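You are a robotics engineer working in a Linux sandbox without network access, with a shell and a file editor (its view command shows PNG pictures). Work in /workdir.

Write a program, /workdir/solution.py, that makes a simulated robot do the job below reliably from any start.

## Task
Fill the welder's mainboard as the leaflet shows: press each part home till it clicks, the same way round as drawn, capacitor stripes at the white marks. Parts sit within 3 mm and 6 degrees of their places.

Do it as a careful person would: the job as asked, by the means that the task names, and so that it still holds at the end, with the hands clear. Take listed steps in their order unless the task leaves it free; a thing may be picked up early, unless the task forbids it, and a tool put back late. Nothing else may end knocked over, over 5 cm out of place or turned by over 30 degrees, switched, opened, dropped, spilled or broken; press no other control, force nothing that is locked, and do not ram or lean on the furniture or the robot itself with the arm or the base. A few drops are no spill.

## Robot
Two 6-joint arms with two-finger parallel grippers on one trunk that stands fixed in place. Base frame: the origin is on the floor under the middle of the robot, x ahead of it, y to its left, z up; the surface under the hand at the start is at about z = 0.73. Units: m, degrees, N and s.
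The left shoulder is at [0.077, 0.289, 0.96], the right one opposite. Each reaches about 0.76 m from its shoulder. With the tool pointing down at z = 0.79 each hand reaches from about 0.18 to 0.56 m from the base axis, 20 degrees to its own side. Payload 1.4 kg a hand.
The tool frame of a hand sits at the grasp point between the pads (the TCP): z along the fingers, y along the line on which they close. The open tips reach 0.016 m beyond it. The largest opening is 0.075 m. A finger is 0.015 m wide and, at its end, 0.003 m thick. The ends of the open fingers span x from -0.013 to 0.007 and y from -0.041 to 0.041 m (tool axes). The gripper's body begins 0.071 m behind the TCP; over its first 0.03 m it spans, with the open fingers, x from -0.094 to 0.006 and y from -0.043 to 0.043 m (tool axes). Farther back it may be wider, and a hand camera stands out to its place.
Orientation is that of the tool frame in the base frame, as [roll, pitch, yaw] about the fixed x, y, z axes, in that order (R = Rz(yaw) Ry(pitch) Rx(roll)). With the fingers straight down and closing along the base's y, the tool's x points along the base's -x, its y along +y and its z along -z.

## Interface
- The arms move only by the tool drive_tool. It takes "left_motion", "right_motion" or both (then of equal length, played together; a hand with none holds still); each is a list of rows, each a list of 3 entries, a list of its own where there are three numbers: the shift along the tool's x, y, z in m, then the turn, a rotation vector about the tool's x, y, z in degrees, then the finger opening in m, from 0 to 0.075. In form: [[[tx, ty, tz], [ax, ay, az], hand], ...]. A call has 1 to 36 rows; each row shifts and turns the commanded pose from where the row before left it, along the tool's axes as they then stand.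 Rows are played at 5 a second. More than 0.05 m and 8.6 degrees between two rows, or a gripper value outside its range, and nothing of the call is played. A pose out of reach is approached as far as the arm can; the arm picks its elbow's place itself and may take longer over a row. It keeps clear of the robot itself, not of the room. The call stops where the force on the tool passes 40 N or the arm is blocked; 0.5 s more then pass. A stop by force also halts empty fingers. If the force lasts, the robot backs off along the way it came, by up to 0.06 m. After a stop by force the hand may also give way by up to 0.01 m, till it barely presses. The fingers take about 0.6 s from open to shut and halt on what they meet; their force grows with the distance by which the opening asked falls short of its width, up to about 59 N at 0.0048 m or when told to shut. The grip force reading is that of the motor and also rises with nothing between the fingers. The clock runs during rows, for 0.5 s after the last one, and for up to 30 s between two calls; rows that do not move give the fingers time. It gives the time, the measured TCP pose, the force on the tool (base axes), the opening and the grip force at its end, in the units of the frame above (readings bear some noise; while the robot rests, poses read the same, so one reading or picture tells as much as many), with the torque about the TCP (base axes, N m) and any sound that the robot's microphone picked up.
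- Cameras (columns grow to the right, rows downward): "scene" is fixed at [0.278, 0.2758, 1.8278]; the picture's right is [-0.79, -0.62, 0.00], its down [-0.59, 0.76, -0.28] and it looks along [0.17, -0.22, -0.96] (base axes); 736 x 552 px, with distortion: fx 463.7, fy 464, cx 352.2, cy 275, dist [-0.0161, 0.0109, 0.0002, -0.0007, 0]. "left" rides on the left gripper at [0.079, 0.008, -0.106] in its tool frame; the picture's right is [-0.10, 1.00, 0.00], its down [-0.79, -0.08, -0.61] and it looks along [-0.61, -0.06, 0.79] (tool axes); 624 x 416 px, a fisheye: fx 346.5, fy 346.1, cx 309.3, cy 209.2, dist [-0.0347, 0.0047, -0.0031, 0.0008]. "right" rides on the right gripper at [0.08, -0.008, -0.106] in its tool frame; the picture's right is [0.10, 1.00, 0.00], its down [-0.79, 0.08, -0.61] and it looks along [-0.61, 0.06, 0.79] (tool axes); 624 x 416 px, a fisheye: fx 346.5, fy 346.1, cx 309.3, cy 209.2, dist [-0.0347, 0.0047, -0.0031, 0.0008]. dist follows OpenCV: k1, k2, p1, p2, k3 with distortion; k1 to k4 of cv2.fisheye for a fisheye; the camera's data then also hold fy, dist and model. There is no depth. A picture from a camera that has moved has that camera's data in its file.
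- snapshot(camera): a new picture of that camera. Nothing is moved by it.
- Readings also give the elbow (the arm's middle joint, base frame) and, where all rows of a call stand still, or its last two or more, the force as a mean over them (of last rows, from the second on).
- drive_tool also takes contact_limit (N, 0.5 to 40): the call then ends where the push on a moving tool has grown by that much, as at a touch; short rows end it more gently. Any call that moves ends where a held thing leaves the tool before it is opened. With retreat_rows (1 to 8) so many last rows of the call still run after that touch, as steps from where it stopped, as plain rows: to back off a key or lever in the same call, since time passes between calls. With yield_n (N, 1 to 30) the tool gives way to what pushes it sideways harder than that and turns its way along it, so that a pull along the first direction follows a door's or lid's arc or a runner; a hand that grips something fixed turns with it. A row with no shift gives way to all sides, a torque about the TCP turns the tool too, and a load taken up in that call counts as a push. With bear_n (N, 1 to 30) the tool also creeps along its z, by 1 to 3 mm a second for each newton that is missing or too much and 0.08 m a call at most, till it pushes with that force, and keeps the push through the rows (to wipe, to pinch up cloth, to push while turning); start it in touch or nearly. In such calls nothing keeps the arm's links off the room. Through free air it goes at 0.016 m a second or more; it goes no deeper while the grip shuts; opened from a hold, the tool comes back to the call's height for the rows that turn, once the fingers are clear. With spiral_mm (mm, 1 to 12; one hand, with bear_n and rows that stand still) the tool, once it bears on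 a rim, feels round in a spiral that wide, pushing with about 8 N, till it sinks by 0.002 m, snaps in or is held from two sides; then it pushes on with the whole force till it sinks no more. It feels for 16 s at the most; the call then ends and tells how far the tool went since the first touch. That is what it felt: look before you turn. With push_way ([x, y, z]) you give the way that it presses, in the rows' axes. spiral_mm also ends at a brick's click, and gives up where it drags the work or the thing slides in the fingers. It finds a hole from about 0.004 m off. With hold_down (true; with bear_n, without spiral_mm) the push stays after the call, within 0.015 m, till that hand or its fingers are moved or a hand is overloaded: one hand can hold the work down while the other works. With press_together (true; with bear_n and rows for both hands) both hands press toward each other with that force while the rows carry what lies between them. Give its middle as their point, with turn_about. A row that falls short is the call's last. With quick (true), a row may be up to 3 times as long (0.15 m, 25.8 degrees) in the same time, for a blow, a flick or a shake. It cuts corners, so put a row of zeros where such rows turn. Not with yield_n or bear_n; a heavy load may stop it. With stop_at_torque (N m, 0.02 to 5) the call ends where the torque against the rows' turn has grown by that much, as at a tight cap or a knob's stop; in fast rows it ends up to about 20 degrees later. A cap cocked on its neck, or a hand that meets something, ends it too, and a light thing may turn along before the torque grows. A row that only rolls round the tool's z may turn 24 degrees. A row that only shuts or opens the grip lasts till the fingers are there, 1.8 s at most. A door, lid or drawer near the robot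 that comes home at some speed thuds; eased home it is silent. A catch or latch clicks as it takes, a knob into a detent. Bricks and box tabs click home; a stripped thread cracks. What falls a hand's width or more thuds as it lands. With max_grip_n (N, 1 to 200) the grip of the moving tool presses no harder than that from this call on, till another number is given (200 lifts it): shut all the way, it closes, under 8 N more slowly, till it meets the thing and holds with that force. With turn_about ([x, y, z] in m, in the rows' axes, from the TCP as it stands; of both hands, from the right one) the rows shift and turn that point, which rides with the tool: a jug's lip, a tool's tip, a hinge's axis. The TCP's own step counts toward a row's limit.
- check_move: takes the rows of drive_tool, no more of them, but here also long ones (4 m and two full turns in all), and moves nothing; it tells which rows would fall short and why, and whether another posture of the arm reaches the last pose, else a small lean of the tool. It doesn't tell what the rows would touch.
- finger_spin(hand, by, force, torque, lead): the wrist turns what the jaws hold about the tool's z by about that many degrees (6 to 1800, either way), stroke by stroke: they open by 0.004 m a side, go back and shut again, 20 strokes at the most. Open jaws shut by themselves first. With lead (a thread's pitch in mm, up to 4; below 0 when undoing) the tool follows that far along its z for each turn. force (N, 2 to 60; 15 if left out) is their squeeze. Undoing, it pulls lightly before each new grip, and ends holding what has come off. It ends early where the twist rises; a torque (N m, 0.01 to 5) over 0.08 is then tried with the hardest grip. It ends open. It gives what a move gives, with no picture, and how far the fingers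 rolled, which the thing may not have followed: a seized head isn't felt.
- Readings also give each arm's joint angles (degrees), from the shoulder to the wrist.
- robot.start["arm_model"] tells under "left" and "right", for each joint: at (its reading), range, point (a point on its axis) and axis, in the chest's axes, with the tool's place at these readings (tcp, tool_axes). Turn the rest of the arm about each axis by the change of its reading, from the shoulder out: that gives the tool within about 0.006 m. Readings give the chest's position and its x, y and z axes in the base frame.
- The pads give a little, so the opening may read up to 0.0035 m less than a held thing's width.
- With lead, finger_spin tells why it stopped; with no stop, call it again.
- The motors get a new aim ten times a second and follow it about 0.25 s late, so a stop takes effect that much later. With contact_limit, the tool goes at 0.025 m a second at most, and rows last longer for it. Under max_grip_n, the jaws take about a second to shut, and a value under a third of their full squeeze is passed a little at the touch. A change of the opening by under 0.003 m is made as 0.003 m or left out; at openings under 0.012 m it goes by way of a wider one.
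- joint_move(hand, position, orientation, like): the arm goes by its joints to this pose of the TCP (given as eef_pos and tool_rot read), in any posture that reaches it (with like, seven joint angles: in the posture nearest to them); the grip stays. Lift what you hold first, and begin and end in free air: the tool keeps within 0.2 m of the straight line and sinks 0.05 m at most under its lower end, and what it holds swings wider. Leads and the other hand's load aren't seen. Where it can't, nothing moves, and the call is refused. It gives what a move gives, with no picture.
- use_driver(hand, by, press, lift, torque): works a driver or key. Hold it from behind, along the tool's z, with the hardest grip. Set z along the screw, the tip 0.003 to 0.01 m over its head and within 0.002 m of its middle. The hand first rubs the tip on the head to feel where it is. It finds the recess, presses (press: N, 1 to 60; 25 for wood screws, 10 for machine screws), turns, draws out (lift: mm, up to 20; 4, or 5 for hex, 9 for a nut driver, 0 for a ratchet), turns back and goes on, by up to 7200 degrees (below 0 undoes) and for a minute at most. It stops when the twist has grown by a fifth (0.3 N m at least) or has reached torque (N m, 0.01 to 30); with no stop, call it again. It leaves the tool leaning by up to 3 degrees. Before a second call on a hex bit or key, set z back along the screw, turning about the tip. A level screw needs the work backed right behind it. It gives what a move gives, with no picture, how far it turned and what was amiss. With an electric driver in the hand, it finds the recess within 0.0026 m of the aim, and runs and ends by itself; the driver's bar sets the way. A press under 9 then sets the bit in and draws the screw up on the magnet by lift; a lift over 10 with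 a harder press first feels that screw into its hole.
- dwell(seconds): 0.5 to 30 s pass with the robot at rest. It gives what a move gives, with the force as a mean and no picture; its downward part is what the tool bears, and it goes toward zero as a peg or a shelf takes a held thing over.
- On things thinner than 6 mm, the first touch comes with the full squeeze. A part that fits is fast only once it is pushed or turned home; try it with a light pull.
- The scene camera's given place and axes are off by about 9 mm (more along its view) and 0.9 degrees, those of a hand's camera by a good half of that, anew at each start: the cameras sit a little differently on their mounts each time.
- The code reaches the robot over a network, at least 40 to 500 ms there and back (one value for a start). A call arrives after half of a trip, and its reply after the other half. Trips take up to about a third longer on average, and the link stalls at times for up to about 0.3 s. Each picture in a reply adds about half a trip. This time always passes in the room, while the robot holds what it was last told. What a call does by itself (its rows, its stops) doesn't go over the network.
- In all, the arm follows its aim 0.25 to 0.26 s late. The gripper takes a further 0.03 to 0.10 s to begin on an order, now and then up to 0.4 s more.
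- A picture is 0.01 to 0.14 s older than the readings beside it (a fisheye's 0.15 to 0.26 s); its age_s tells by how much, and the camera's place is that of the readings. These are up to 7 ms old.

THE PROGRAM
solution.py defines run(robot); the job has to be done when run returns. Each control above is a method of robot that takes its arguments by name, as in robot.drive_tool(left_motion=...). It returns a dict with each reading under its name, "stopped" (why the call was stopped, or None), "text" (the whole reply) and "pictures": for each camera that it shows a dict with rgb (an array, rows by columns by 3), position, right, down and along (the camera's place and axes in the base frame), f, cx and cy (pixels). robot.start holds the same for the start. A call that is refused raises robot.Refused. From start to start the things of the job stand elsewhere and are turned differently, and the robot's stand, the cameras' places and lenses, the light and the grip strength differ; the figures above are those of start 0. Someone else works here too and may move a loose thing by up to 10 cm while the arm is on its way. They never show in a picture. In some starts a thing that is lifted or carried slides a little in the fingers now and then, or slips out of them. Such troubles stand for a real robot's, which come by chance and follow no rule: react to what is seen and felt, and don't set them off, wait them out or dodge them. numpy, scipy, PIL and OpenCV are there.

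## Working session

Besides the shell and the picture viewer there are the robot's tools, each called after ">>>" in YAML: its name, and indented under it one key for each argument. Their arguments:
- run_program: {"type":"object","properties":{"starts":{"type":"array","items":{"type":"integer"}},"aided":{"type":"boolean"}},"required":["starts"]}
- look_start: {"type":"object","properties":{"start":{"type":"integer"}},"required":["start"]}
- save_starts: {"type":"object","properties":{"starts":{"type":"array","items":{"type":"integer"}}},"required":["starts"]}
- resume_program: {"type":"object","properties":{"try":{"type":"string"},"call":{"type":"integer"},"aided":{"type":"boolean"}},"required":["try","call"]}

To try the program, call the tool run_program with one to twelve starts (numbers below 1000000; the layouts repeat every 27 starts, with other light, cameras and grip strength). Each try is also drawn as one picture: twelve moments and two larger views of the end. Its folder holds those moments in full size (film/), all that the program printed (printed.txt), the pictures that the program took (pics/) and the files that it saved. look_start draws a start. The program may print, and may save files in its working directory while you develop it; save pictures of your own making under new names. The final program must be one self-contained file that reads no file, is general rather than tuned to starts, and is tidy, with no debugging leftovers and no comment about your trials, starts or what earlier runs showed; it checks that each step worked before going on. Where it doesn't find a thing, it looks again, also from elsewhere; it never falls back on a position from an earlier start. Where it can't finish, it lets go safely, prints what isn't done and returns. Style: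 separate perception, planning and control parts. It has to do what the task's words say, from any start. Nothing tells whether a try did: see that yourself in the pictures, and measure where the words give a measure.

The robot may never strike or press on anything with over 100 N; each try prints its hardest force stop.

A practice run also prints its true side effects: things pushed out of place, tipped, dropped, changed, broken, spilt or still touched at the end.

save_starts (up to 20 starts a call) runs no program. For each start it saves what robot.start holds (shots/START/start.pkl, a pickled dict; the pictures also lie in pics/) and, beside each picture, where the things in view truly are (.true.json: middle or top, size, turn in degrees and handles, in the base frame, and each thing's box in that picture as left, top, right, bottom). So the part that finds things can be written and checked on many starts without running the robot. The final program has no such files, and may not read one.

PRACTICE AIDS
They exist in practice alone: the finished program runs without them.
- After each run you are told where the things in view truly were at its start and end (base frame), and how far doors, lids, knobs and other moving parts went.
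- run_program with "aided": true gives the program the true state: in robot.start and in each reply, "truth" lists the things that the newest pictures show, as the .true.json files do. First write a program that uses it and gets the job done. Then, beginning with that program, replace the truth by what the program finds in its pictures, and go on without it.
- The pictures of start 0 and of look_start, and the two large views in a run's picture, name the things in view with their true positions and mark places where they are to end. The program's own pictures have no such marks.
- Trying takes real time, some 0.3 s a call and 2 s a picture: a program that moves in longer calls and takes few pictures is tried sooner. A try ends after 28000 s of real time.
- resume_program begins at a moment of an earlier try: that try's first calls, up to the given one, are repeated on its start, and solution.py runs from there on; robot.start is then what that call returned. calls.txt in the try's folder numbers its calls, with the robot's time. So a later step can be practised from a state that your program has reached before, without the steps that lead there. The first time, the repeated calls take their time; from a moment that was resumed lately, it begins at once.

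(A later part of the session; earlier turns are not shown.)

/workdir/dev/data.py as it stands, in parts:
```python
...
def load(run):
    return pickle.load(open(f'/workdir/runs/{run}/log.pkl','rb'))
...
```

```bash
cd /workdir; awk '/PLAN F1 F2/{p=1} p' runs/019_start57/say.txt | cut -c1-170 | head -90; awk '/PLAN F1 F2/{p=1} p' runs/019_start57/say.txt | grep "PLAN F1 F2\|touch\|set down" | head -50 | cut -c1-150
```

```text
  99 PLAN F1 F2 left tilt 20 side -1 cost 0.0 [0.52  0.455 0.726] 
 101 look True True [] [-1.8  3.8 -1.8  3.2 -0.  -1. ] 0.93
 103 down [  0.9   1.6 -27.7  -0.1  -0.    0.3] [ 0.3 -0.9  0.4  4.6  1.5 -0.4] 0.88
 105 down [ 3.4  1.7 -2.8  0.1 -0.5  0.3] [ 0.6 -0.9  1.9  3.7  1.6  0.1] 0.91
 107 shut 53.3 56.0 [-1.6 -1.5 -0.4 -0.2  0.8 -0.2]
 112 hover  [ 4.2 -0.1 24.2] [ 3.5  4.3 -0.2] b0.84 p0.67 1.6  
 114 hover  [ 3.9 -0.2  8.9] [3.6 3.  0.2] b0.85 p0.62 0.6  
 114 aim    [ 3.9 -0.2  8.9] [3.6 3.  0.2]   
 116 touch  [ 2.7 -0.8  6.6] [3.3 3.2 0.3]   
 119 sweep  [-4.5  7.1  4.9] [4.1 2.4 1. ] b0.83 p0.45 0.2  
 120 end    [-5.3  7.1  4.9] [4.1 2.6 1. ] b0.84 p0.42 0.3  
 124 hover  [ 3.9 -1.7 23.2] [3.7 5.8 0.9] b0.83 p0.51 0.8  
 126 hover  [ 5.  -2.6  8.6] [ 3.5  3.6 -0.9] b0.84 p0.66 -1.4 SLIP [ 0.3 -1.8 -1.4  0.1  0.6 -0.1]  
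 127 aim    [ 5.4 -2.7  7. ] [ 3.5  3.6 -0.3]   
 129 touch  [ 4.4 -3.3  5.2] [ 3.2  3.7 -0.1]   
 132 sweep  [-4.   5.6  3.7] [3.8 3.3 0.7] b0.85 p0.68 1.0  
 133 end    [-4.5  5.5  3.7] [3.8 3.4 0.6] b0.86 p0.68 1.0  
 137 hover  [ 2.2  2.2 22.7] [3.6 4.9 1.3] b0.84 p0.49 1.8  
 139 hover  [ 2.7 -0.3  9. ] [ 3.5  3.  -0.9] b0.85 p0.68 1.1  
 140 aim    [2.6 0.4 7.5] [3.4 2.9 0.1]   
 142 touch  [ 1.5 -2.4 -1.2] [2.6 3.3 0.1]   
 145 sweep  [ 0.9  3.7 -0.8] [3.4 3.5 0.7] b0.83 p0.50 1.9  
 146 F6     [1.5 3.3 1.2] [-0.2  0.5  0.7]   F7.2
 147 F13    [2.  1.6 0.3] [-0.4  0.5  0.6]   F17.3
 148 F19    [ 2.4 -0.2 -1.1] [-0.6  0.8  0.4]   F22.3
 149 F25    [-0.7 -4.  -7.1] [-1.4  1.4  0.5]   F27.8
 150 F30    [ 0.4 -5.  -8.3] [-1.3  2.   0.3]   F34.0
 151 F26    [ 1.  -2.6 -5.9] [-4.7  3.5  0.1]   F28.6
 152 F28    [ 0.  -2.4 -8.3] [3.4 4.  0.8]   F24.4
 153 F30    [ -0.5  -5.5 -10.4] [-1.1  4.5  0.5]   F29.6
 155 end    [ 1.   3.7 -0. ] [0.4 3.3 0.5] b0.84 p0.70 3.5  
 156 RESULT F1 F2 put back
 163 set down [-1.6  0.8  0.8  0.2  0.5 -0. ] p0.83 3.8 [-1.3, 0.4, 1.8]
 165 PLAN F1 F2 left tilt 15 side -1 cost 1.6 [0.358 0.281 0.728] 
 167 look True True [] [ 3.7  0.7 -3.1  1.3 -4.1 -0.3] 0.93
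 169 down [  0.1  -0.3 -28.3  -0.1  -0.1   0.3] [-0.8 -1.2  1.1  0.6 -3.1 -0.4] 0.91
 171 down [-0.3 -0.2 -4.2 -0.1  0.2  0. ] [-0.4 -0.4  1.   0.2 -3.1 -0.1] 0.91
 173 shut 53.3 56.0 [-1.3 -0.2 -0.7  0.   0.3 -0. ]
 178 hover  [ 3.5  1.9 24.1] [ 3.7  4.1 -0.4] b0.82 p0.59 0.9  
 180 hover  [ 4.  -0.4 10.5] [3.6 2.5 0.2] b0.84 p0.61 0.6  
 181 aim    [4.1 0.8 8.8] [4.2 3.3 0. ]   
 183 touch  [ 4.  -1.7 -1.4] [ 3.9  3.6 -0.2]   
 186 sweep  [ 0.7  4.8 -1.2] [4.7 4.1 0.2] b0.83 p0.66 0.8  
 187 F6     [1.4 4.8 1.1] [0.5 0.7 0.4]   F8.2
 188 F13    [2.2 3.  0.1] [0.3 0.8 0.3]   F17.5
 189 F19    [ 1.7  2.2 -0.8] [0.2 1.2 0.2]   F23.1
 190 F25    [ 0.1 -1.7 -5.9] [-0.4  1.9  0.1]   F27.9
 191 F30    [ 0.3 -3.3 -8.5] [-0.4  2.4 -0.1]   F34.2
 192 F26    [ 1.3 -0.9 -5.8] [-3.6  3.7 -0.2]   F27.6
 193 F28    [ 0.   0.1 -8.9] [ 4.9  4.2 -0. ]   F25.5
 194 F30    [  0.6  -2.4 -10. ] [ 0.   4.2 -0.1]   F30.1
 196 end    [ 0.8  5.3 -0.7] [ 1.5  3.7 -0.3] b0.84 p0.85 1.9  
 200 hover  [ 3.6 -0.5 22.1] [3.6 3.7 0.4] b0.82 p0.81 2.1  
 202 hover  [ 5.  -3.1 10. ] [ 3.8  3.1 -0.3] b0.85 p0.77 1.1  
 203 aim    [ 5.2 -1.6  8.5] [4.1 3.2 0.1]   
 205 touch  [ 4.3 -1.4  7.5] [4.1 3.4 0.2]   
 208 sweep  [-2.2 11.9  8.2] [5.5 3.  1.1] b0.85 p0.79 2.2  
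 209 end    [-2.8 11.9  8.2] [5.5 3.1 1.1] b0.85 p0.79 2.2  
 213 hover  [ 2.9  1.5 21.7] [4.  4.2 0.6] b0.83 p0.79 2.4  
 215 hover  [2.1 1.  9.2] [ 3.8  3.  -0.5] b0.83 p0.78 0.8  
 216 aim    [4.1 1.7 7.4] [3.8 2.6 0. ]   
 218 touch  [ 2.6 -0.5  1.7] [3.2 2.9 0.1]   
 221 sweep  [-1.2  8.3  1.7] [ 4.3  2.4 -0.1] b0.83 p0.76 2.4  
 222 end    [-1.4  8.3  1.8] [ 4.3  2.4 -0. ] b0.83 p0.76 2.4  
 223 RESULT F1 F2 put back
 230 set down [-0.5 -0.3  1.8 -0.2  0.1  0.1] p0.83 2.1 [-0.9, 0.4, 1.9]
 232 PLAN F1 F2 left tilt 25 side -1 cost 3.1 [0.36  0.28  0.728] 
 234 look True True [] [ 0.3 -1.9 -2.5  1.3 -3.5  3. ] 0.93
 236 down [  0.2   0.7 -27.5   0.1  -0.1  -0. ] [-0.5 -0.2  1.1  0.5 -3.3 -0.5] 0.92
 238 down [ 1.  -0.6 -3.9 -0.  -0.2  0.4] [-0.7 -0.8  0.8  0.1 -2.7 -0.3] 0.88
 240 shut 53.3 56.0 [-0.5 -0.4  0.3  0.5 -0.1 -0.2]
 245 hover  [ 4.   3.1 25. ] [3.8 2.5 0.7] b0.83 p0.58 -0.4  
 247 hover  [ 3.7 -0.4 10.6] [3.9 4.6 0.2] b0.82 p0.58 -0.5  
 248 aim    [ 4.9 -1.8  6.8] [ 3.5  4.4 -0.1]   
 250 touch  [ 4.1 -1.9  6.1] [3.4 4.4 0.1]   
 253 sweep  [-4.8  7.9  5. ] [4.  4.6 2. ] b0.84 p0.53 0.3  
 254 end    [-5.3  7.9  5. ] [4.  4.7 2.1] b0.83 p0.53 0.2  
 258 hover  [ 4.3 -1.1 23.3] [3.4 3.6 0.8] b0.84 p0.54 -0.1  
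 260 hover  [ 4.6 -2.   8. ] [ 3.7  3.9 -0.2] b0.83 p0.68 -1.6 SLIP [ 0.4 -1.2 -1.6  0.1  0.   0. ]  
 260 aim    [ 4.6 -2.   8. ] [ 3.7  3.9 -0.2]   
 262 touch  [ 3.5 -2.8  5. ] [ 3.5  4.1 -0.2]   
 265 sweep  [-5.4  6.7  4.1] [4.  3.4 1.6] b0.82 p0.67 1.3  
 266 end    [-5.7  6.6  4. ] [3.9 3.7 1.6] b0.84 p0.67 1.3  
 270 hover  [ 2.7  1.3 23. ] [3.6 3.7 0.6] b0.84 p0.64 0.9  
 272 hover  [ 3.  -0.1  9.1] [3.4 4.1 0.2] b0.84 p0.70 0.7  
 273 aim    [3.5 1.6 8.7] [ 3.6  3.8 -0.1]   
 275 touch  [ 2.  -1.7 -1.4] [ 2.8  4.3 -0.3]   
 278 sweep  [ 0.8  4.6 -0.8] [3.2 3.6 0.9] b0.83 p0.57 2.0  
 279 F6     [1.3 4.5 1.6] [0.  0.6 0.7]   F9.0
 280 F13    [2.  2.9 0.6] [-0.2  0.7  0.6]   F16.5
  99 PLAN F1 F2 left tilt 20 side -1 cost 0.0 [0.52  0.455 0.726] 
 116 touch  [ 2.7 -0.8  6.6] [3.3 3.2 0.3]   
 129 touch  [ 4.4 -3.3  5.2] [ 3.2  3.7 -0.1]   
 142 touch  [ 1.5 -2.4 -1.2] [2.6 3.3 0.1]   
 163 set down [-1.6  0.8  0.8  0.2  0.5 -0. ] p0.83 3.8 [-1.3, 0.4, 1.8]
 165 PLAN F1 F2 left tilt 15 side -1 cost 1.6 [0.358 0.281 0.728] 
 183 touch  [ 4.  -1.7 -1.4] [ 3.9  3.6 -0.2]   
 205 touch  [ 4.3 -1.4  7.5] [4.1 3.4 0.2]   
 218 touch  [ 2.6 -0.5  1.7] [3.2 2.9 0.1]   
 230 set down [-0.5 -0.3  1.8 -0.2  0.1  0.1] p0.83 2.1 [-0.9, 0.4, 1.9]
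 232 PLAN F1 F2 left tilt 25 side -1 cost 3.1 [0.36  0.28  0.728] 
 250 touch  [ 4.1 -1.9  6.1] [3.4 4.4 0.1]   
 262 touch  [ 3.5 -2.8  5. ] [ 3.5  4.1 -0.2]   
 275 touch  [ 2.  -1.7 -1.4] [ 2.8  4.3 -0.3]   
 296 set down [ 1.4 -0.8  0.7  0.  -0.5 -0.2] p0.79 3.0 [1.3, 1.0, 0.1]
 298 PLAN F1 F2 left tilt 10 side -1 cost 5.0 [0.361 0.279 0.727] 
 317 touch  [ 3.2 -2.9 -1.4] [ 2.9  3.  -0.1]   
 345 touch  [ 4.2 -1.3  8.4] [ 3.7  3.6 -0.3]   
 358 touch  [ 3.8 -2.3  3. ] [ 2.6  3.7 -0.3]   
 369 set down [-1.4 -0.8  2.1 -0.3  0.3 -0.2] p0.86 2.7 [-0.5, -0.1, 3.3]
 371 PLAN F1 F2 left tilt 30 side -1 cost 6.9 [0.359 0.279 0.727] 
 389 touch  [ 3.9 -1.8  6.2] [ 3.2  3.  -0.1]   
 402 touch  [ 5.7 -3.5  5.3] [ 3.5  3.3 -0.3]   
 415 touch  [ 2.9 -1.8 -1.7] [ 2.7  3.9 -0.1]   
 428 set down [-0.5 -0.8 -0.8  0.  -0.1 -0.1] p0.76 1.2 [-1.8, 0.2, 0.6]
 430 PLAN F1 F2 left tilt 5 side -1 cost 8.6 [0.36  0.279 0.727] 
 448 touch  [ 2.4 -2.9 -2.2] [3.1 4.1 0.1]   
 472 touch  [ 3.7 -2.6  3.1] [ 3.   3.5 -0.1]   
 485 touch  [ 1.1 -1.2  3.2] [2.9 2.9 0.1]   
 498 set down [ 0.7 -1.2  2.   0.   0.  -0.2] p0.87 3.6 [-2.5, 0.5, 1.8]
 500 PLAN F1 F2 left tilt 20 side -1 cost 10.5 [0.361 0.279 0.728] 
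 518 touch  [ 3.8 -1.9  0.5] [ 3.3  3.  -0. ]   
 544 touch  [ 6.  -2.7  8. ] [ 3.9  3.6 -0.3]   
 559 touch  [ 2.8 -0.9  2.7] [ 2.8  3.9 -0. ]   
 570 set down [-0.8 -0.8  2.1 -0.1  0.1 -0.1] p0.83 2.0 [0.0, 0.5, 0.7]
 572 PLAN F1 F2 left tilt 15 side -1 cost 12.1 [0.359 0.279 0.728] 
 591 touch  [ 3.4 -2.3 -1.6] [3.4 3.2 0. ]   
 621 touch  [ 4.3 -2.8  8.5] [3.7 3.  0.1]   
 634 touch  [ 4.1 -1.   3.3] [ 2.8  2.9 -0. ]   
 646 set down [ 3.  -0.9  1.5  0.1 -0.8 -0.3] p0.87 2.3 [0.1, 0.2, 0.4]
 648 PLAN F1 F2 left tilt 25 side -1 cost 13.6 [0.363 0.279 0.727] 
 666 touch  [ 4.6 -2.2 -0.4] [ 3.4  4.5 -0.4]   
 682 touch  [ 4.1 -3.1  5.9] [ 3.9  3.6 -0. ]   
 695 touch  [ 2.3 -1.3 -1.7] [2.9 4.5 0.2]   
 717 set down [174.1 -69.5 238.9 -14.4 -57.   -1. ] p0.67 1.2 [4.9, 0.8, -1.5]
 736 set down [-0.1  0.5  4.   0.1  0.1 -0. ] p0.92 -1.0 [0.6, 0.3, 0.9]
 756 touch  [ 4.5 -4.1  4.7] [-7.7 -5.1 -0.1]   
 784 touch  [ 4.2 -5.7  4.3] [-8.8 -5.  -0.1]   
 812 touch  [ 3.7 -5.4  3.1] [-8.8 -5.  -0.1]   
 848 touch  [-4.7 -3.7  6.3] [-9.2  3.6  0.2]   
```

View /workdir/runs/019_start57/film.png

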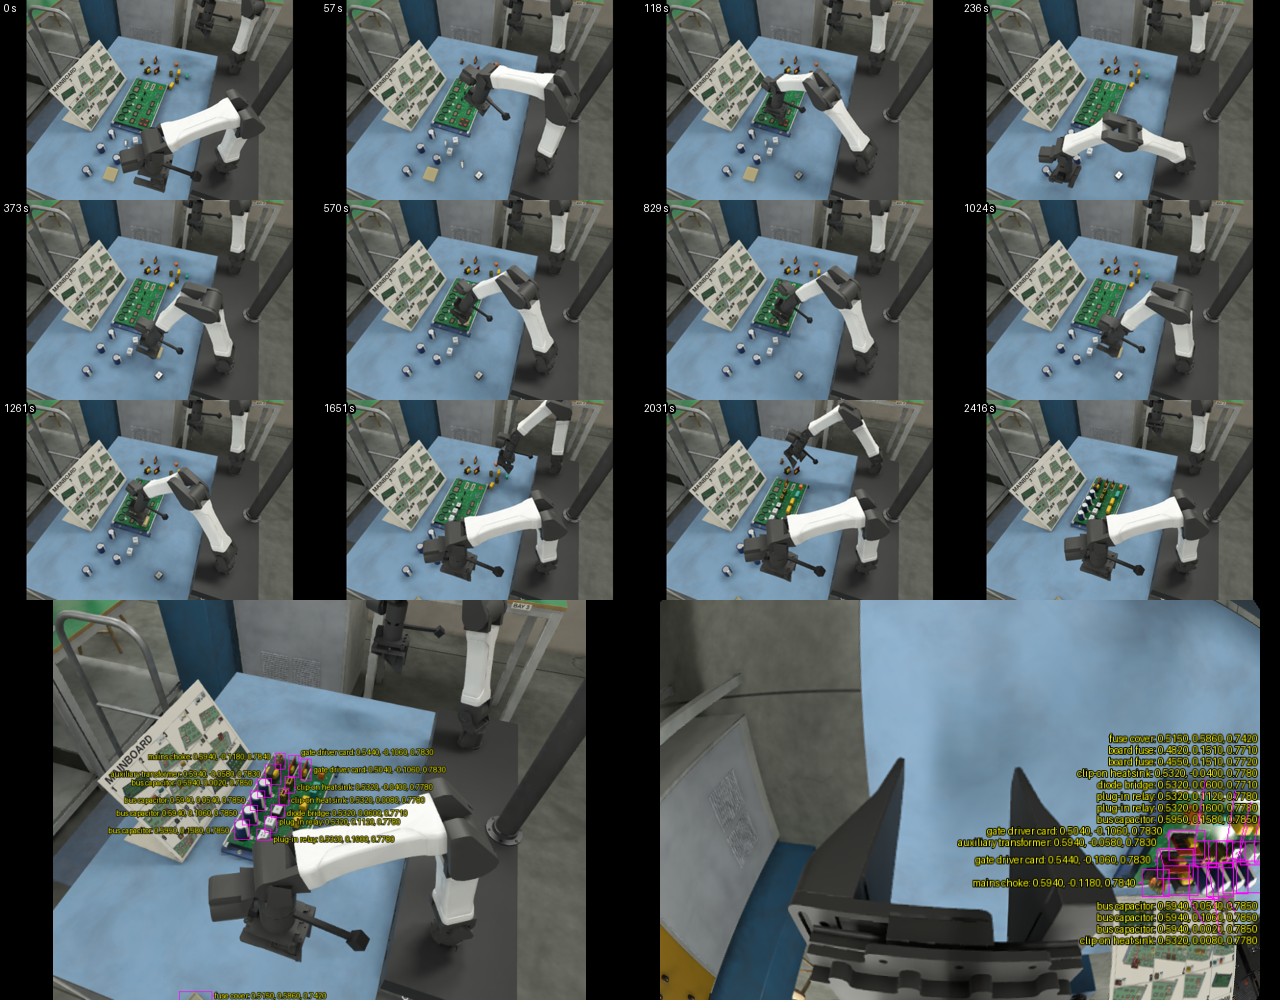

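```bash
cd /workdir; grep -h " shut .* 5[46].0 " runs/01[5789]_start*/say.txt | awk '{print $3,$4}' | sort | uniq -c; sed -n 225,424p dev/src/c1_view.py
```

```text
      1 52.7 54.0
     17 52.8 54.0
     21 52.9 54.0
      8 53.0 54.0
      1 53.1 54.0
      9 53.3 56.0
      1 53.4 54.0
      6 55.1 56.0
      8 55.2 56.0
      6 55.3 56.0
     13 55.4 56.0
      5 55.5 56.0
        fit.frame = self.camera @ fit.frame
        return fit

    def find_held(self, kind, taken, scene):
        """The held part's pose before the camera, and whether it has slid from where it was taken."""
        others = self.scenery(scene)

        def fitted(grip, *leeway):
            bodies = [Body(kind.pieces, self.mount @ grip)] + others
            return self.fit(bodies, 0, grip_prior(kind, grip, *leeway), (2.5, 1.5, 1, 1))

        def best(fits):
            return max(fits, key=lambda fit: fit.likeness)

        fit = unmoved = fitted(taken, 0.2, 3, 0.03)
        depths = np.arange(4 * MM, kind.size[2] - kind.tips - 2 * MM, 5 * MM)
        if fit.likeness < 0.8:
            sunk = best(fitted(taken @ pose(-UP * depth), 0.2, 2, 0.03) for depth in depths)
            fit = sunk if sunk.likeness > max(fit.likeness + 0.15, 0.65) else fit
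        if fit.likeness < 0.55 and kind is not FUSE:
            swung = best(fitted(turned(taken @ pose(-UP * depth), kind.pinch + UP * depth, [0, pitch * DEG, 0]), 3, 4, 5)
                         for depth in (0, 8 * MM) for pitch in (-39, -26, -13, 13, 26, 39))
            if swung.likeness > max(fit.likeness + 0.25, 0.7) and angle_between(fit.frame, swung.frame) > 11 * DEG:
                fit = swung
        return fit, fit is not unmoved

    def keep_height(self, body, item):
        """Move a body along its ray, back to the item's height."""
        seen = apply(body.frame, item.kind.middle)
        share = (item.centre()[2] - self.camera[2, 3]) / min(self.camera[2, :3] @ seen, -0.02)
        body.frame = shifted(body.frame, seen * (share - 1))


class Search:
    """Finds the loose parts in a view: what the bare scene doesn't explain is matched to them."""

    def __init__(self, view, scene):
        self.view, self.scene = view, scene
        bare = view.fixtures(scene) + [view.body([(STAND, HERE)], scene.board @ scene.stand)]
        drawn = Rendering(view.lens, bare, view.whole, view.up, 1)
        points = view.ground(np.dstack(np.meshgrid(*map(np.arange, view.lens.size))), scene.table())[..., :2]
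        near = within(points, *WORK_AREA) & (np.linalg.norm(points - view.camera[:2, 3], axis=-1) < SIGHT)
        on_mat = drawn.patch == 0
        on_board, on_sockets = ((drawn.paints == paint).all(axis=1)[drawn.patch] for paint in (PCB, BLACK))
        self.novelty = mismatch(view.image, drawn.paint(drawn.match_colours(view.image, 1.5)), 0.3, 0.1)
        for region, colour, tint in ((on_mat, MAT, 0.035), (on_board, PCB, 0.07)):
            plain = surface(view.image, region & near, colour)
            shade = np.where(view.image.sum(axis=-1) < plain.sum(axis=-1), 0.17, 0.09)
            self.novelty[region] = mismatch(view.image, plain, shade, tint)[region]
        table = self.table_top(points, on_mat & near & (mismatch(view.image, MAT, 0.3, 0.06) < 4))
        self.on_mat, self.on_board = (cv2.erode(np.uint8(region & near), disc(2)) > 0
                                      for region in (on_mat & table, on_board | on_sockets))

    @staticmethod
    def table_top(points, mat):
        """Pixels that lie within the outline of the mat."""
        mat = cv2.erode(np.uint8(mat), disc(2)) > 0
        cells = np.clip((points - WORK_AREA[0]) / (2 * MM), 0, 999).astype(np.int32)
        plan = np.zeros((1000, 1000), np.uint8)
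        if mat.any():
            cv2.fillConvexPoly(plan, cv2.convexHull(cells[mat]), 1)
        return plan[cells[..., 1], cells[..., 0]] > 0

    def run(self):
        """Bring the scene's loose parts up to date; gives the new ones."""
        scene, sought = self.scene, self.scene.sought
        self.update()
        poses = laid_out_poses(scene.table())
        if sought is None or scene.missing(sought.kind.base) <= 0:
            return self.discover(poses, self.on_mat)
        lost = sought.kind.base
        found = self.discover({**poses, **stray_poses(sought, scene.table())}, self.on_mat, lost)
        if scene.missing(lost) > 0 and lost in scene.dropped:
            found += self.discover(stray_poses(sought, scene.board[2, 3] + 3 * MM), self.on_board, lost)
        return found

    def update(self):
        """Follow the known parts that are in view, and forget those that have gone."""
        view, scene = self.view, self.scene
        for item in sorted(scene.loose, key=self.distance):
            others = view.scenery(scene, item)
            if self.distance(item) > SIGHT or view.exposure(view.part(item), others) < 0.75:
                continue
            found = self.refined(item, others, reach=14)
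            if (found.likeness > 0.5 and found.fill > 0.1 and not self.overlaps(found, item)
                    and not (item.stray and self.mistaken(found, others))):
                item.frame, item.likeness = found.frame, found.likeness
            else:
                scene.loose.remove(item)

    def mistaken(self, item, others):
        """Whether the same part in another attitude matches clearly better."""
        rival = self.explain(self.view.pixel(item.centre()), stray_poses(item, item.frame[2, 3]), others)
        return rival is not None and rival.merit > 1.25 * item.merit

    def discover(self, poses, region, lost=None):
        """Add to the scene the parts that lie in a region, each in one of its given poses."""
        view, found = self.view, []
        left = np.float32(region & (self.novelty > 0.6 * UNLIKE))
        for item in self.scene.loose:
            left[self.covered(item)] = 0
        for _ in range(20):
            _, strength, _, seed = cv2.minMaxLoc(blurred(left, 3.5) * left)
            if strength < 0.55:
                break
            item = self.explain(np.array(seed), poses, view.scenery(self.scene))
            cv2.circle(left, seed, 12, 0, -1)
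            if item and item.fill > 0.25 and item.likeness > 0.72:
                item.stray = item.kind.base is lost
                left[self.covered(item)] = 0
                if self.stands_out(item):
                    self.scene.loose.append(item)
                    found.append(item)
        return found

    def distance(self, item):
        return np.linalg.norm(item.centre() - self.view.camera[:3, 3])

    def covered(self, item, margin=4):
        drawn = Rendering(self.view.lens, [self.view.part(item)], self.view.whole, self.view.up, 1)
        return cv2.dilate(np.uint8(drawn.mask(0)), disc(margin)) > 0

    def stands_out(self, item):
        """Whether a part is in full view, and more than a piece of the leaflet or another large thing."""
        view, scene = self.view, self.scene
        if within(apply(inverse(scene.board @ scene.stand), item.centre()), (-0.26, -0.02), (0.26, 0.2)):
            return False
        around = self.covered(item, 9) & ~self.covered(item)
        for other in scene.loose:
            around &= ~self.covered(other)
        return (around.any() and (self.novelty[around] > 0.6 * UNLIKE).mean() < 0.4
                and view.exposure(view.part(item), view.scenery(scene)) > 0.75 and not self.overlaps(item))

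    def overlaps(self, item, former=None):
        return any(np.linalg.norm(item.centre() - other.centre()) < 0.4 * (min(item.kind.size) + min(other.kind.size))
                   for other in self.scene.loose if other is not former)

    def explain(self, seed, poses, others):
        """The part that best accounts for the pixels round a seed."""
        guesses = [sorted((self.placed(kind, frame, seed) for frame in frames), key=lambda item: -item.merit)[:2]
                   for kind, frames in poses.items()]
        leading = sorted(guesses, key=lambda pair: -pair[0].merit)[:3 if len(poses) == len(KINDS) else 5]
        fitted = [self.refined(item, others) for pair in leading for item in pair if item.merit > 0]
        return max(fitted, key=lambda item: item.merit, default=None)

    def placed(self, kind, frame, seed):
        """A part in this attitude, moved round the seed to where its colours match best."""
        view = self.view
        height = apply(frame, kind.middle)[2]
        item = Item(kind, shifted(frame, view.ground(seed, height) - apply(frame, kind.middle)))
        body = view.part(item)
        reach = int(0.4 * np.ptp(view.lens.project(body.points()), axis=0).max()) + 2
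        _, item.merit, _, best = cv2.minMaxLoc(self.gains([body], reach)[0])
        item.frame = shifted(item.frame, view.ground(seed + best - reach, height) - item.centre())
        return item

    def gains(self, bodies, reach):
        """By how many pixels the first body explains the picture better, at each shift; and its area."""
        view = self.view
        window = view.lens.window(bodies[0].points(), 1)
        total = np.zeros((2 * reach + 1,) * 2, np.float32)
        if (window[2:] - window[:2]).min() < 4:
            return total, 1
        drawn = Rendering(view.lens, bodies, window, view.up, 1)
        size, middle = tuple(window[2:] - window[:2] + 2 * reach), tuple((window[2:] + window[:2] - 1) / 2)
        image, novelty = (cv2.getRectSubPix(np.float32(layer), size, middle) for layer in (view.image, self.novelty))
        shown = drawn.mask(0)
        levels = np.round(drawn.colours[:, 0] / drawn.paints[:, 0] * 3)
        classes = np.unique(np.c_[drawn.paints, levels], axis=0, return_inverse=True)[1].ravel()[drawn.patch]
        for index in np.unique(classes[shown]):
            mask = shown & (classes == index)
            colour = drawn.colours[drawn.patch[mask]].mean(axis=0)
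            gain = novelty - mismatch(image, colour, 0.27, 0.075 + 0.3 * tones(colour).std()) - 1
            total += cv2.matchTemplate(np.float32(gain), np.float32(mask), cv2.TM_CCORR)
        return total / UNLIKE, max(shown.sum(), 1)

    def refined(self, item, others, reach=0):
        """The item fitted to the picture; its merit is the area that it explains, by how well."""
        fit = self.view.fit_item(item, others, spread((8, 8, 2.5), (1, 1, 20)), reach, (3, 2, 1.3, 1))
        item = Item(item.kind, fit.frame, item.stray)
        gain, area = self.gains([self.view.part(item)] + others, 0)
        item.likeness, item.fill = fit.likeness, gain[0, 0] / area
        item.merit = gain[0, 0] * max(fit.likeness - 0.5, 0) ** 2
        return item


def laid_out_poses(table):
    """Upright poses in which the parts are laid out."""
    return {kind: [upright(UP * table, (yaw - 90) * DEG) for yaw in (-36, -12, 12, 36)] for kind in KINDS}


def stray_poses(last, level):
    """Poses in which a part may have come to rest; of two that look the same, the nearer to its last one."""
    before, poses = last.frame @ last.kind.attitude, {}
    for kind, yaw in itertools.product(last.kind.base.stances, range(0, 360, 24)):
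        frame = upright(UP * level, yaw * DEG)
        turns = [angle_between(before, frame @ kind.attitude @ upright(0, half)) for half in (0, np.pi)]
        if kind.base.sided or turns[0] < turns[1] + 15 * DEG:
            poses.setdefault(kind, []).append(frame)
    return poses
```

```bash
cd /workdir; sed -n 1,224p dev/src/c1_view.py; sed -n 135,323p dev/src/e_planning.py
```

```text
TABLE = 0.73
WORK_AREA = np.array([[0.24, -0.62], [0.72, 0.62]])
SIGHT = 0.42
UNLIKE = 9.0
# Cells of the table behind the board, in the board's frame.
BEHIND_BOARD = np.dstack(np.meshgrid(row(181, 5 * MM), np.arange(0.09, 0.3, 5 * MM), -BOARD_HEIGHT))


class Item:
    """A loose part and where it was last seen; a stray one wasn't found as the parts are laid out."""

    def __init__(self, kind, frame, stray=False):
        self.kind, self.frame, self.stray = kind, frame, stray
        self.merit = self.likeness = self.fill = 0.0

    def centre(self):
        return apply(self.frame, self.kind.middle)

    def squared(self):
        return upright(self.frame[:3, 3], yaw_of(self.frame))


class Scene:
    """What is known of the board and its parts.

    sought is the part in work, as last known; dropped, the kinds of which one may have fallen on the board.
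    """

    def __init__(self):
        self.board = None
        self.filled = []
        self.loose = []
        self.sought = None
        self.dropped = set()
        self.paper = np.zeros(BEHIND_BOARD.shape[:2], np.float32)
        self.stand = None

    def place_stand(self, votes):
        """Put the leaflet's stand, in the board's frame, where a strip of paper has mat before it and at both sides."""
        self.paper += votes
        foot = best_placing(self.paper, BEHIND_BOARD, range(-21, 22, 3), lambda points: (
            2 * within(points, (-0.21, 0), (0.21, 0.03)) - within(points, (-0.24, -0.03), (0.24, 0.03))))
        self.stand = foot @ pose((0, -4 * MM, 0), turn([-12 * DEG, 0, 0]))

    def move_board(self, board):
        """Take a better estimate of the board's pose; the parts were placed by it."""
        for item in self.loose:
            item.frame = board @ inverse(self.board) @ item.frame
        self.board = board

    def items(self, kind):
        return [item for item in self.loose if item.kind.base is kind]

    def missing(self, kind):
        """How many parts of this kind are neither seated nor known to lie somewhere."""
        return sum(place.kind is kind and place not in self.filled for place in LEAFLET) - len(self.items(kind))

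    def table(self):
        return self.board[2, 3] - BOARD_HEIGHT

    def on_table(self):
        return [item for item in self.loose if item.frame[2, 3] < self.table() + BOARD_HEIGHT / 2]

    def board_pieces(self):
        return ([(BARE_BOARD, HERE)] + [(place.shape, place.frame) for place in LEAFLET]
                + [(shape, place.seat) for place in self.filled for shape, _ in place.kind.pieces])


def within(points, low, high):
    return ((points[..., :2] > low) & (points[..., :2] < high)).all(axis=-1)


def best_placing(votes, cells, yaws, pattern):
    """The pose, among these cells and degrees of yaw, at which a pattern of weights gathers the most votes."""
    steps = row(101, cells[0, 1, 0] - cells[0, 0, 0])
    offsets, placings = np.dstack(np.meshgrid(steps, steps, 0)), []
    for yaw in np.radians(yaws):
        score = cv2.filter2D(votes, -1, np.float32(pattern(offsets @ turn(UP * yaw))), borderType=cv2.BORDER_CONSTANT)
        placings.append((score.max(), upright(cells[np.unravel_index(score.argmax(), score.shape)], yaw)))
    return max(placings, key=lambda placing: placing[0])[1]


def disc(radius):
    return cv2.getStructuringElement(cv2.MORPH_ELLIPSE, (2 * radius + 1,) * 2)


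def mat_blue(image):
    red, green, blue = np.moveaxis(image, -1, 0)
    return (blue > 1.15 * red) & (blue > green) & (green > 0.72 * blue) & (blue > 80)


def tones(image):
    return np.log(np.asarray(image, np.float32) + 30)


def mismatch(seen, expected, shade, tint):
    """How unlike two colours are, given their leeway in brightness and in hue."""
    difference = tones(seen) - tones(expected)
    light = difference.mean(axis=-1)
    hue = ((difference - light[..., None]) ** 2).sum(axis=-1)
    return np.minimum((light / shade) ** 2 + hue / tint ** 2, UNLIKE)


def surface(image, region, colour):
    """A plain surface's colour across the picture, continued under what lies on it."""
    small = cv2.resize(image, None, fx=0.25, fy=0.25, interpolation=cv2.INTER_AREA)
    region = cv2.resize(np.float32(region), None, fx=0.25, fy=0.25, interpolation=cv2.INTER_AREA) > 0.99
    plain = np.float32(colour)
    for shade, tint, reach in ((0.3, 0.07, 10), (0.16, 0.05, 6), (0.13, 0.04, 4), (0.12, 0.035, 3)):
        weight = np.float32(region * (1 - mismatch(small, plain, shade, tint) / UNLIKE) ** 2 + 1e-6)
        stack = np.dstack([small * weight[..., None], weight])
        stack = blurred(stack, reach) + 0.01 * blurred(stack, 4 * reach)
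        plain = stack[..., :3] / stack[..., 3:]
    return cv2.resize(plain, image.shape[1::-1])


def grip_prior(kind, grip, slide, sink, pitch):
    """How far a held part may slide between the pads, sink, and pitch about them."""
    closing, up = np.eye(3)[1], grip[:3, 2]
    frame = pose(apply(grip, kind.pinch), np.c_[np.cross(closing, up), closing, up])
    return carried(spread((slide, 0.7, sink), (1, pitch, 5 if kind.round else 1)), inverse(frame) @ grip)


class View(Picture):
    """A hand camera's picture with its place in the room."""

    def __init__(self, lens, rgb, tool, mount, hand_pieces):
        super().__init__(lens, rgb, UP)
        self.hand = Body(hand_pieces, mount)
        self.whole = np.r_[0, 0, lens.size]
        self.hold(tool, mount)
        self.balance()

    def hold(self, tool, mount):
        """Set the tool's pose in the room, and before the camera."""
        self.camera, self.mount = tool @ inverse(mount), mount
        self.up, self.hand.frame = self.camera[2, :3], mount

    def balance(self):
        """Scale the colours so that the mat has its usual one."""
        image = self.image[::4, ::4]
        mat = mat_blue(image) & (image[..., 2] < 250)
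        if mat.sum() > 200:
            self.image *= np.float32(MAT) / np.median(image[mat], axis=0)

    def body(self, pieces, frame, glossy=False):
        return Body(pieces, inverse(self.camera) @ frame, glossy)

    def part(self, item):
        return self.body(item.kind.pieces, item.frame, item.kind is FUSE)

    def fixtures(self, scene):
        return [self.body(scene.board_pieces(), scene.board), self.body([(CRADLE, HERE)], scene.board), self.hand]

    def scenery(self, scene, without=None):
        return self.fixtures(scene) + [self.part(item) for item in scene.loose if item is not without]

    def ground(self, pixels, height):
        """Where the rays through these pixels meet a level plane."""
        rays = self.lens.ray(pixels) @ self.camera[:3, :3].T
        return self.camera[:3, 3] + rays * (height - self.camera[2, 3]) / np.minimum(rays[..., 2:], -0.05)

    def pixel(self, point):
        return self.lens.project(apply(inverse(self.camera), point))

    def sample(self, layer, points):
        return cv2.remap(layer, np.float32(self.pixel(points)), None, cv2.INTER_LINEAR)

    def exposure(self, body, others):
        """The share of a body that is in the picture and not hidden."""
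        pixels = self.lens.project(body.points())
        window = self.lens.window(body.points(), 1)
        if (window[2:] - window[:2]).min() < 4:
            return 0.0
        shown, alone = (Rendering(self.lens, bodies, window, self.up, 1).mask(0).sum()
                        for bodies in ([body] + others, [body]))
        return shown / max(alone, 1) * ((pixels > 0) & (pixels < self.lens.size)).all(axis=1).mean()

    def find_mount(self, expected, prior):
        """Where the tool truly sits before the camera, from the fingers' outline."""
        fits = []
        for depth in (-7 * MM, 0, 7 * MM):
            bodies = [Body(self.hand.pieces, shifted(self.mount, UP * depth))]
            self.slide(bodies, 0, 24, 3)
            fits.append(self.fit(bodies, 0, prior, (6, 4, 3, 3, 2, 2, 1.5, 1, 1), expected))
        return max(fits, key=lambda fit: fit.likeness)

    def guess_board(self):
        """The board's rough pose: where a rectangle of its size takes in the most green and the least mat."""
        red, green, blue = np.moveaxis(blurred(self.image, 1.5), -1, 0)
        votes = np.float32((green > 1.25 * red) & (green > 1.15 * blue)) - ((blue > 1.25 * red) & (blue > 1.1 * green))
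        votes[Rendering(self.lens, [self.hand], self.whole, self.up, 1).mask(0)] = 0
        cells = np.dstack(np.meshgrid(*(np.arange(*span, 4 * MM) for span in WORK_AREA.T), TABLE + BOARD_HEIGHT))
        corner = BARE_BOARD.outline.max(axis=0)[:2]
        return best_placing(self.sample(votes, cells), cells, range(-135, -45, 2),
                            lambda points: within(points, -corner, corner))

    def paper_votes(self, scene):
        """For the cells behind the board: 1 where something covers the mat, -1 where it is bare, 0 where unseen."""
        votes = np.float32(1 - 2 * mat_blue(blurred(self.image, 1.5)))
        votes[Rendering(self.lens, self.scenery(scene), self.whole, self.up, 1).patch > 0] = 0
        return self.sample(votes, apply(scene.board, BEHIND_BOARD))

    def fit_board(self, scene, rough=False, extra=()):
        """The board's pose before the camera."""
        bodies = self.scenery(scene) + list(extra)
        if rough:
            whole = [Body(bodies[0].pieces + bodies[1].pieces, bodies[0].frame), self.hand]
            self.slide(whole, 0, 60, 5)
            bodies[0].frame = self.fit(whole, 0, spread(20, 5), (8, 6, 4, 3)).frame
        for scale in (3, 1.8, 1):
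            bodies[1].frame = bodies[0].frame
            fit = self.fit(bodies, 0, spread(5, 1.5), (scale,))
        return fit

    def fit_item(self, item, others, prior, reach=0, scales=(4, 2.5, 1.5, 1)):
        """A part's pose in the room; the prior is in the room's axes."""
        bodies = [self.part(item)] + others
        if reach:
            self.slide(bodies, 0, reach, 2.5)
            self.keep_height(bodies[0], item)
        fit = self.fit(bodies, 0, carried(prior, pose(rotation=item.frame[:3, :3])), scales)
def cheapest(options):
    return min((option for option in options if option and option.cost < np.inf),
               key=lambda option: option.cost, default=None)


class Planner:
    """Chooses grasps that suit both where a part lies and where it goes."""

    def __init__(self, calibration, scene):
        self.calibration, self.scene = calibration, scene
        self.failed = []
        camera = Shape([block(75, 0, 50, 56, -128, -92, GREY)])
        self.skins = {}
        for hand in SIDES:
            gripper = Gripper(hand)
            self.skins[hand] = ({side: shape.skin(5 * MM) for side, shape in gripper.fingers.items()},
                                np.vstack([gripper.palm.skin(10 * MM), camera.skin(8 * MM)]))

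    def hand_points(self, hand, tool, opening):
        fingers, body = self.skins[hand]
        return apply(tool, np.vstack([skin + [0, side * opening / 2, 0] for side, skin in fingers.items()] + [body]))

    def posture(self, hand, tool):
        """The joints for a tool pose, with the elbow up and the wrist unwound, and how far they miss it."""
        offset = tool[:2, 3] - self.calibration.chains[hand].points[0, :2]
        bearing = -np.arctan2(offset[1], offset[0])
        return self.calibration.reach(hand, tool, np.r_[bearing, np.radians([40, 75, 40, 90]), bearing])

    def strain(self, hand, tool):
        """How awkward a tool pose is for the arm; infinite if it is out of reach."""
        if SIDES[hand] * tool[1, 3] < -0.15:
            return np.inf
        chain, (links, miss) = self.calibration.chains[hand], self.posture(hand, tool)
        ahead = apply(chain.forward(links), HAND_CAMERA)[0] - BODY_FRONT
        if miss > 0.5 * MM or ahead < 0 or links[ELBOW] < ELBOW_SAFE:
            return np.inf
        margin = np.minimum(links - chain.limits[0], chain.limits[1] - links) / DEG
        near_ends = np.maximum([8, 8, 32, 8, 8, 8] - margin, 0) / [3, 3, 7, 3, 3, 3]
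        stretched = max(6 - (links[ELBOW] - ELBOW_SAFE) / DEG, 0)
        return (near_ends ** 2).sum() + stretched ** 2 + max(2.5 - ahead / (10 * MM), 0) ** 2

    def doubt(self, hand, grasp):
        """What has failed on this part makes the same grasp, and the same hand, dearer."""
        return sum(1.5 + 1.5 * np.allclose(pick.grasp.tool, grasp.tool) for pick in self.failed if pick.hand == hand)

    def lookout(self, pick):
        """A pose over a part from which the hand's camera sees it well."""
        tool = pick.item.frame @ pick.grasp.tool
        outward = (tool[:3, 3] - self.calibration.chains[pick.hand].points[0]) * [1, 1, 0]
        outward /= np.linalg.norm(outward)
        above = at_height(tool, pick.item.frame[2, 3] + 85 * MM)[:3, 3]
        mild = np.clip(tilt_of(tool), -10 * DEG, 25 * DEG)
        options = [(tool_pose(above - back * MM * outward, heading_of(tool), tilt), back / 10 + 10 * abs(tilt - mild))
                   for back in (0, 20, 40, 60) for tilt in (mild, tilt_of(tool))]
        return min(options, key=lambda option: self.strain(pick.hand, option[0]) + option[1])[0]

    def stop(self, hand, grasp, frame, obstacles, widest, wanted, passing=()):
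        """Rate a grasp on a part in this pose, and in those that it passes while held."""
        tool = frame @ grasp.tool
        others = [other @ grasp.tool for other in passing]
        cost = 0.0
        lifted = shifted(tool, UP * (self.scene.board[2, 3] + CARRY_HEIGHT - frame[2, 3]))
        for stage, weight in [(tool, 0.5), (lifted, 0.1)] + [(other, 0.5) for other in others]:
            cost += weight * self.strain(hand, stage)
            if cost == np.inf:
                return Stop()
        points = self.hand_points(hand, tool, grasp.width)
        if (points[:, 2] - 0.07 * np.linalg.norm(points - tool[:3, 3], axis=1)).min() < frame[2, 3] - 2 * MM:
            return Stop()
        gap = min(max(obstacles.clearance(points) / 2, 2 * MM), widest, (WIDEST - grasp.width) / 2)
        room = min([gap, obstacles.clearance(self.hand_points(hand, tool, grasp.width + 2 * gap))]
                   + [obstacles.clearance(self.hand_points(hand, other, grasp.width)) for other in others])
        if room < 0.15 * wanted:
            return Stop()
        return Stop(cost + (5 * max(1 - room / wanted, 0)) ** 2 + 12 * (room < 0.4 * wanted), gap)

    def table_stop(self, hand, grasp, frame, obstacles):
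        return self.stop(hand, grasp, frame, obstacles, 9 * MM, 6 * MM)

    def insertions(self, place):
        """Every hand, grasp and side by which a part can go into this place, with its rating."""
        kind, goal = place.kind, self.scene.board @ place.seat
        shared = [other for other in LEAFLET if set(other.label.split()) & set(place.label.split())]
        obstacles = Obstacles(self.scene, [BARE_BOARD] + shared + self.scene.on_table() + self.scene.items(kind))
        twists = (0, -15, 15, -30, 30, -45, 45) if kind.round else (0,)
        options = []
        for hand, twist, tilt in itertools.product(SIDES, twists, range(-5, 50, 5)):
            if SIDES[hand] * goal[1, 3] > -0.1:
                grasp = Grasp(kind, (90 + twist) * DEG, tilt * DEG)
                drops = {side: self.stop(hand, grasp, goal, obstacles, 4 * MM, 4 * MM, [goal @ Entry(kind, side).frame])
                         for side in ((-1, 1) if kind.plug[0] else (0,))}
                side = min(drops, key=lambda side: drops[side].cost)
                drops[side].cost += ((tilt - (8 if kind is FUSE else 20)) / 14) ** 2 + (twist / 40) ** 2
                drops[side].cost += self.doubt(hand, grasp)
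                if drops[side].cost < np.inf:
                    options.append((hand, grasp, side, drops[side]))
        return options

    def plan(self, place):
        """The best plan to bring a part to this place, or nearer to that; None if there is none."""
        items, insertions = self.scene.items(place.kind), self.insertions(place)
        fallen = [item for item in items if item not in self.scene.on_table()]
        standing = [item for item in items if not item.kind.rolls]
        for group in (fallen, standing, items):
            direct = cheapest(self.direct(item, place, insertions) for item in group if item in standing)
            if direct and direct.cost < min(drop.cost for *_, drop in insertions) + 9:
                return direct
            detour = cheapest(self.righting(item, place) if item.kind.rolls else self.detour(item, place, insertions)
                              for item in group)
            if direct or detour:
                return detour if detour and (direct is None or detour.pick.cost < direct.pick.cost - 5) else direct
        return None

    def direct(self, item, place, insertions):
        obstacles = Obstacles(self.scene, [item])
        return cheapest(Plan(Pick(hand, item, grasp, self.table_stop(hand, grasp, item.frame, obstacles)), drop, place, side)
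                        for hand, grasp, side, drop in insertions)

    def picks(self, item, holds, frame=None):
        """The best few of these holds on a part, as it lies or as it would lie in another pose."""
        obstacles, picks = Obstacles(self.scene, [item]), []
        for (grasp, release, cost), hand in itertools.product(holds, SIDES):
            stop = self.table_stop(hand, grasp, item.frame if frame is None else frame, obstacles)
            stop.cost += cost + self.doubt(hand, grasp)
            if stop.cost < np.inf:
                picks.append(Pick(hand, item, grasp, stop, release))
        return sorted(picks, key=lambda pick: pick.cost)[:8]

    def spots(self, item, place, swings):
        """Free spots on the table, the roomiest and nearest first, each turned by these degrees from the place."""
        obstacles, goal = Obstacles(self.scene, [item]), self.scene.board @ place.seat
        around = np.c_[circle(0.5 * np.linalg.norm(item.kind.size[:2]), 12), np.zeros(12)]
        around = np.vstack([around, around + UP * BOARD_HEIGHT])
        grid = [np.array([x, y, self.scene.table()]) for x in np.arange(0.36, 0.6, 0.04) for y in row(23, 0.04)]
        room = [min(obstacles.clearance(around + point), 35 * MM) for point in grid]
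        score = [np.linalg.norm(point - goal[:3, 3]) + 0.5 * np.linalg.norm(point - item.frame[:3, 3]) - 20 * gap
                 for point, gap in zip(grid, room)]
        return [upright(grid[index], yaw_of(goal) + swing * DEG)
                for index in np.argsort(score)[:60] if room[index] > 5 * MM for swing in swings]

    def handy_spots(self, item, place, insertions):
        """Those from which an upright part can go straight to its place."""
        obstacles = Obstacles(self.scene, [item])
        least = min((drop.cost for *_, drop in insertions), default=0)
        for spot in self.spots(item, place, (0, 25, -25, 50, -50)):
            if any(self.table_stop(hand, grasp, spot, obstacles).cost + drop.cost < least + 5
                   for hand, grasp, _, drop in insertions if drop.cost < least + 4):
                yield spot

    def moving(self, picks, spots):
        """The best plan that takes a part by one of these picks to one of these spots."""
        if not picks:
            return None
        obstacles, best = Obstacles(self.scene, [picks[0].item]), None
        for count, spot in enumerate(spots):
            best = cheapest([best] + [Plan(pick, self.table_stop(pick.hand, pick.release, spot, obstacles), spot=spot)
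                                      for pick in picks])
            if best and best.cost < picks[0].cost + 2 + count / 20:
                break
        return best

    def detour(self, item, place, insertions):
        """A plan that takes a part by any grasp, and stands it on a better spot."""
        picks = self.picks(item, plain_holds(item.kind))
        return (self.moving(picks, self.handy_spots(item, place, insertions))
                or self.moving(picks, self.spots(item, place, ALL_ROUND)))

    def righting(self, item, place):
        """A plan that rolls a toppled part toward upright, or first lays it where that can be done."""
        holds, spots = list(rolling_holds(item.kind)), self.spots(item, place, ALL_ROUND)
        plan = self.moving(self.picks(item, holds), spots)
        if plan and plan.cost < 14:
            return plan
        handy = (spot for spot in spots if any(pick.cost < 4 + 3 * len(self.failed) for pick in self.picks(item, holds, spot)))
        return self.moving(self.picks(item, plain_holds(item.kind)), handy) or plan

    def clearing(self, place):
        """A plan that moves a neighbour away from a part that is hemmed in."""
        pairs = itertools.product(self.scene.items(place.kind), self.scene.loose)
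        gaps = {other: np.linalg.norm(other.centre() - item.centre()) for item, other in pairs if other is not item}
        plans = (self.moving(self.picks(other, plain_holds(other.kind)), self.spots(other, place, ALL_ROUND))
                 for other in sorted(gaps, key=gaps.get) if gaps[other] < 0.1)
        return next(filter(None, plans), None)

    def put_back(self, plan):
        """A plan to stand the part that is in the hand on the table again."""
        pick = plan.pick
        return (self.moving([pick], self.handy_spots(pick.item, plan.place, self.insertions(plan.place)))
                or Plan(pick, pick, spot=pick.item.frame))
```

```bash
cd /workdir; awk '$1>=690 && $1<=742' runs/019_start57/say.txt | cut -c1-250; grep -n "^7[01][0-9]\b" runs/019_start57/calls.txt | cut -c1-250 | head -22; cat dev/log.py; python3 - <<'E'
import pickle,numpy as np
L=pickle.load(open('/workdir/runs/019_start57/log.pkl','rb'))
print(type(L),len(L))
E
```

```text
 690 hover  [ 4.1  2.1 24.1] [3.6 2.3 1.2] b0.83 p0.55 0.4  
 692 hover  [ 1.8  1.6 10. ] [ 3.9  4.8 -0.3] b0.83 p0.69 -0.4  
 693 aim    [4.2 0.7 6.3] [3.5 4.1 0.2]   
 695 touch  [ 2.3 -1.3 -1.7] [2.9 4.5 0.2]   
 698 sweep  [ 0.8  4.9 -1. ] [3.7 3.9 1.2] b0.82 p0.54 1.0  
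 699 F6     [1.3 4.5 1. ] [0.2 0.7 0.7]   F9.0
 700 F13    [1.8 2.8 0. ] [0.  0.8 0.6]   F17.1
 701 F19    [ 1.  -0.4 -2.3] [-0.4  1.2  0.4]   F23.3
 702 F25    [-1.1 -4.1 -7.4] [-1.2  1.7  0.4]   F27.3
 703 F30    [ 0.1 -6.1 -8.5] [-1.3  2.1  0.1]   F32.9
 704 F26    [11.4 18.  21.7] [0.3 0.3 0.3]   F1.3
 705 F28    [ -1.9 -14.8  13.8] [ 2.8  3.2 -0.5]   F-3.1
 706 F30    [  0.9 -18.8  23.8] [-0.6  2.4 -1. ]   F-0.1
 708 end    [ 22.   38.9 116.1] [18.  -2.7  0.3] b0.84 p0.73 1.4  
 708 RESULT F1 F2 put back
 709 out of step [-1.2 11.1 -4.7 14.6  2.9 -3. ]
 711 out of step [-1.9  6.1  1.2 14.1  1.7 -3.6]
 712 out of step [-2.4  5.4  0.6 15.2  0.8 -3.9]
 713 out of step [-2.3  5.7 -0.8 15.2  0.7 -3.7]
 717 set down [174.1 -69.5 238.9 -14.4 -57.   -1. ] p0.67 1.2 [4.9, 0.8, -1.5]
 718 heard  thud
 720 PLAN D1 left tilt 0 side 0 cost 0.0 [0.308 0.385 0.733] DETOUR bridge h-22 -> bridge [0.36 0.16] h1 t0
 722 look True True [('cover', array([0.513, 0.591, 0.729]))] [ 0.2  2.3  1.4 -0.4  0.6 -0. ] 0.97
 724 down [  0.7   0.2 -17.9   0.   -0.1   0.1] [-0.1  0.  -0.7 -0.   0.2 -0.2] 0.96
 726 down [ 0.2  0.6 -3.1  0.  -0.   0. ] [ 0.2 -0.6 -0.5  0.4  0.1 -0.3] 0.95
 728 shut 33.0 34.0 [ 0.5 -1.6  0.2  0.  -0.  -0.3]
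 736 set down [-0.1  0.5  4.   0.1  0.1 -0. ] p0.92 -1.0 [0.6, 0.3, 0.9]
 738 PLAN D1 left tilt 25 side -1 cost 0.1 [0.36  0.161 0.728] 
 740 look True True [] [-0.9 -0.   4.4  0.2  0.2  0.2] 0.95
 742 down [ -0.2  -0.  -18.   -0.3  -0.2   0.1] [-0.2  0.  -0.7  0.   0.2 -0.2] 0.95
700:700 1382.5 s drive_tool
701:701 1384.7 s drive_tool
702:702 1386.8 s drive_tool
703:703 1389.0 s drive_tool
704:704 1391.7 s drive_tool
705:705 1394.0 s drive_tool
706:706 1396.2 s drive_tool
707:707 1398.8 s drive_tool
708:708 1399.0 s snapshot
709:709 1403.7 s drive_tool
710:710 1404.0 s snapshot
711:711 1408.9 s drive_tool
712:712 1411.8 s drive_tool
713:713 1414.5 s drive_tool
714:714 1422.6 s drive_tool
715:715 1425.6 s drive_tool
716:716 1427.8 s drive_tool
717:717 1429.2 s drive_tool
718:718 1430.8 s drive_tool
719:719 1431.8 s joint_move


import pickle as _pk, time as _time, traceback as _tb
_LOG=[]; _N=[0]
def note(tag,**k): _LOG.append((tag,_N[0],k))
_TXT=[]
np.set_printoptions(suppress=True,linewidth=200,legacy='1.25') if int(np.__version__[0])>1 else np.set_printoptions(suppress=True,linewidth=200)
def mmdeg(error): return (error * np.repeat([1 / MM, 1 / DEG], 3)).round(1)
def say(*a):
    _TXT.append(f'{_N[0]:4d} '+' '.join(map(str,a)))
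    with open('say.txt','a') as f: f.write(_TXT[-1]+'\n')
class _Rec:
    def __init__(s,robot): s.r=robot; s.start=robot.start; s.Refused=robot.Refused
    def __getattr__(s,name):
        def call(**k):
            rep=getattr(s.r,name)(**k); _N[0]+=1
            note('call',name=name,args=k,reply={a:({c:{x:y for x,y in p.items() if x!='rgb'} for c,p in b.items()} if a=='pictures' and b else b) for a,b in rep.items()})
            return rep
        return call
_view=Eye.view
def _v(s,data):
    v=_view(s,data); v.n=_N[0]; note('view',hand=s.arm.hand,tool=s.arm.tool(),mount=s.mount,opening=s.arm.opening,links=s.arm.links,joints=s.arm.joints,command=s.arm.command); return v
Eye.view=_v
_run=run
def run(robot):
    t=_time.process_time()
    try: _run(_Rec(robot))
    finally:
        _pk.dump((robot.start,_LOG),open('log.pkl','wb')); print('cpu',round(_time.process_time()-t),' '.join(l.split('RESULT')[1].strip().replace(' ',':') for l in _TXT if 'RESULT' in l and not l.endswith(' 0')))
<class 'tuple'> 2
```

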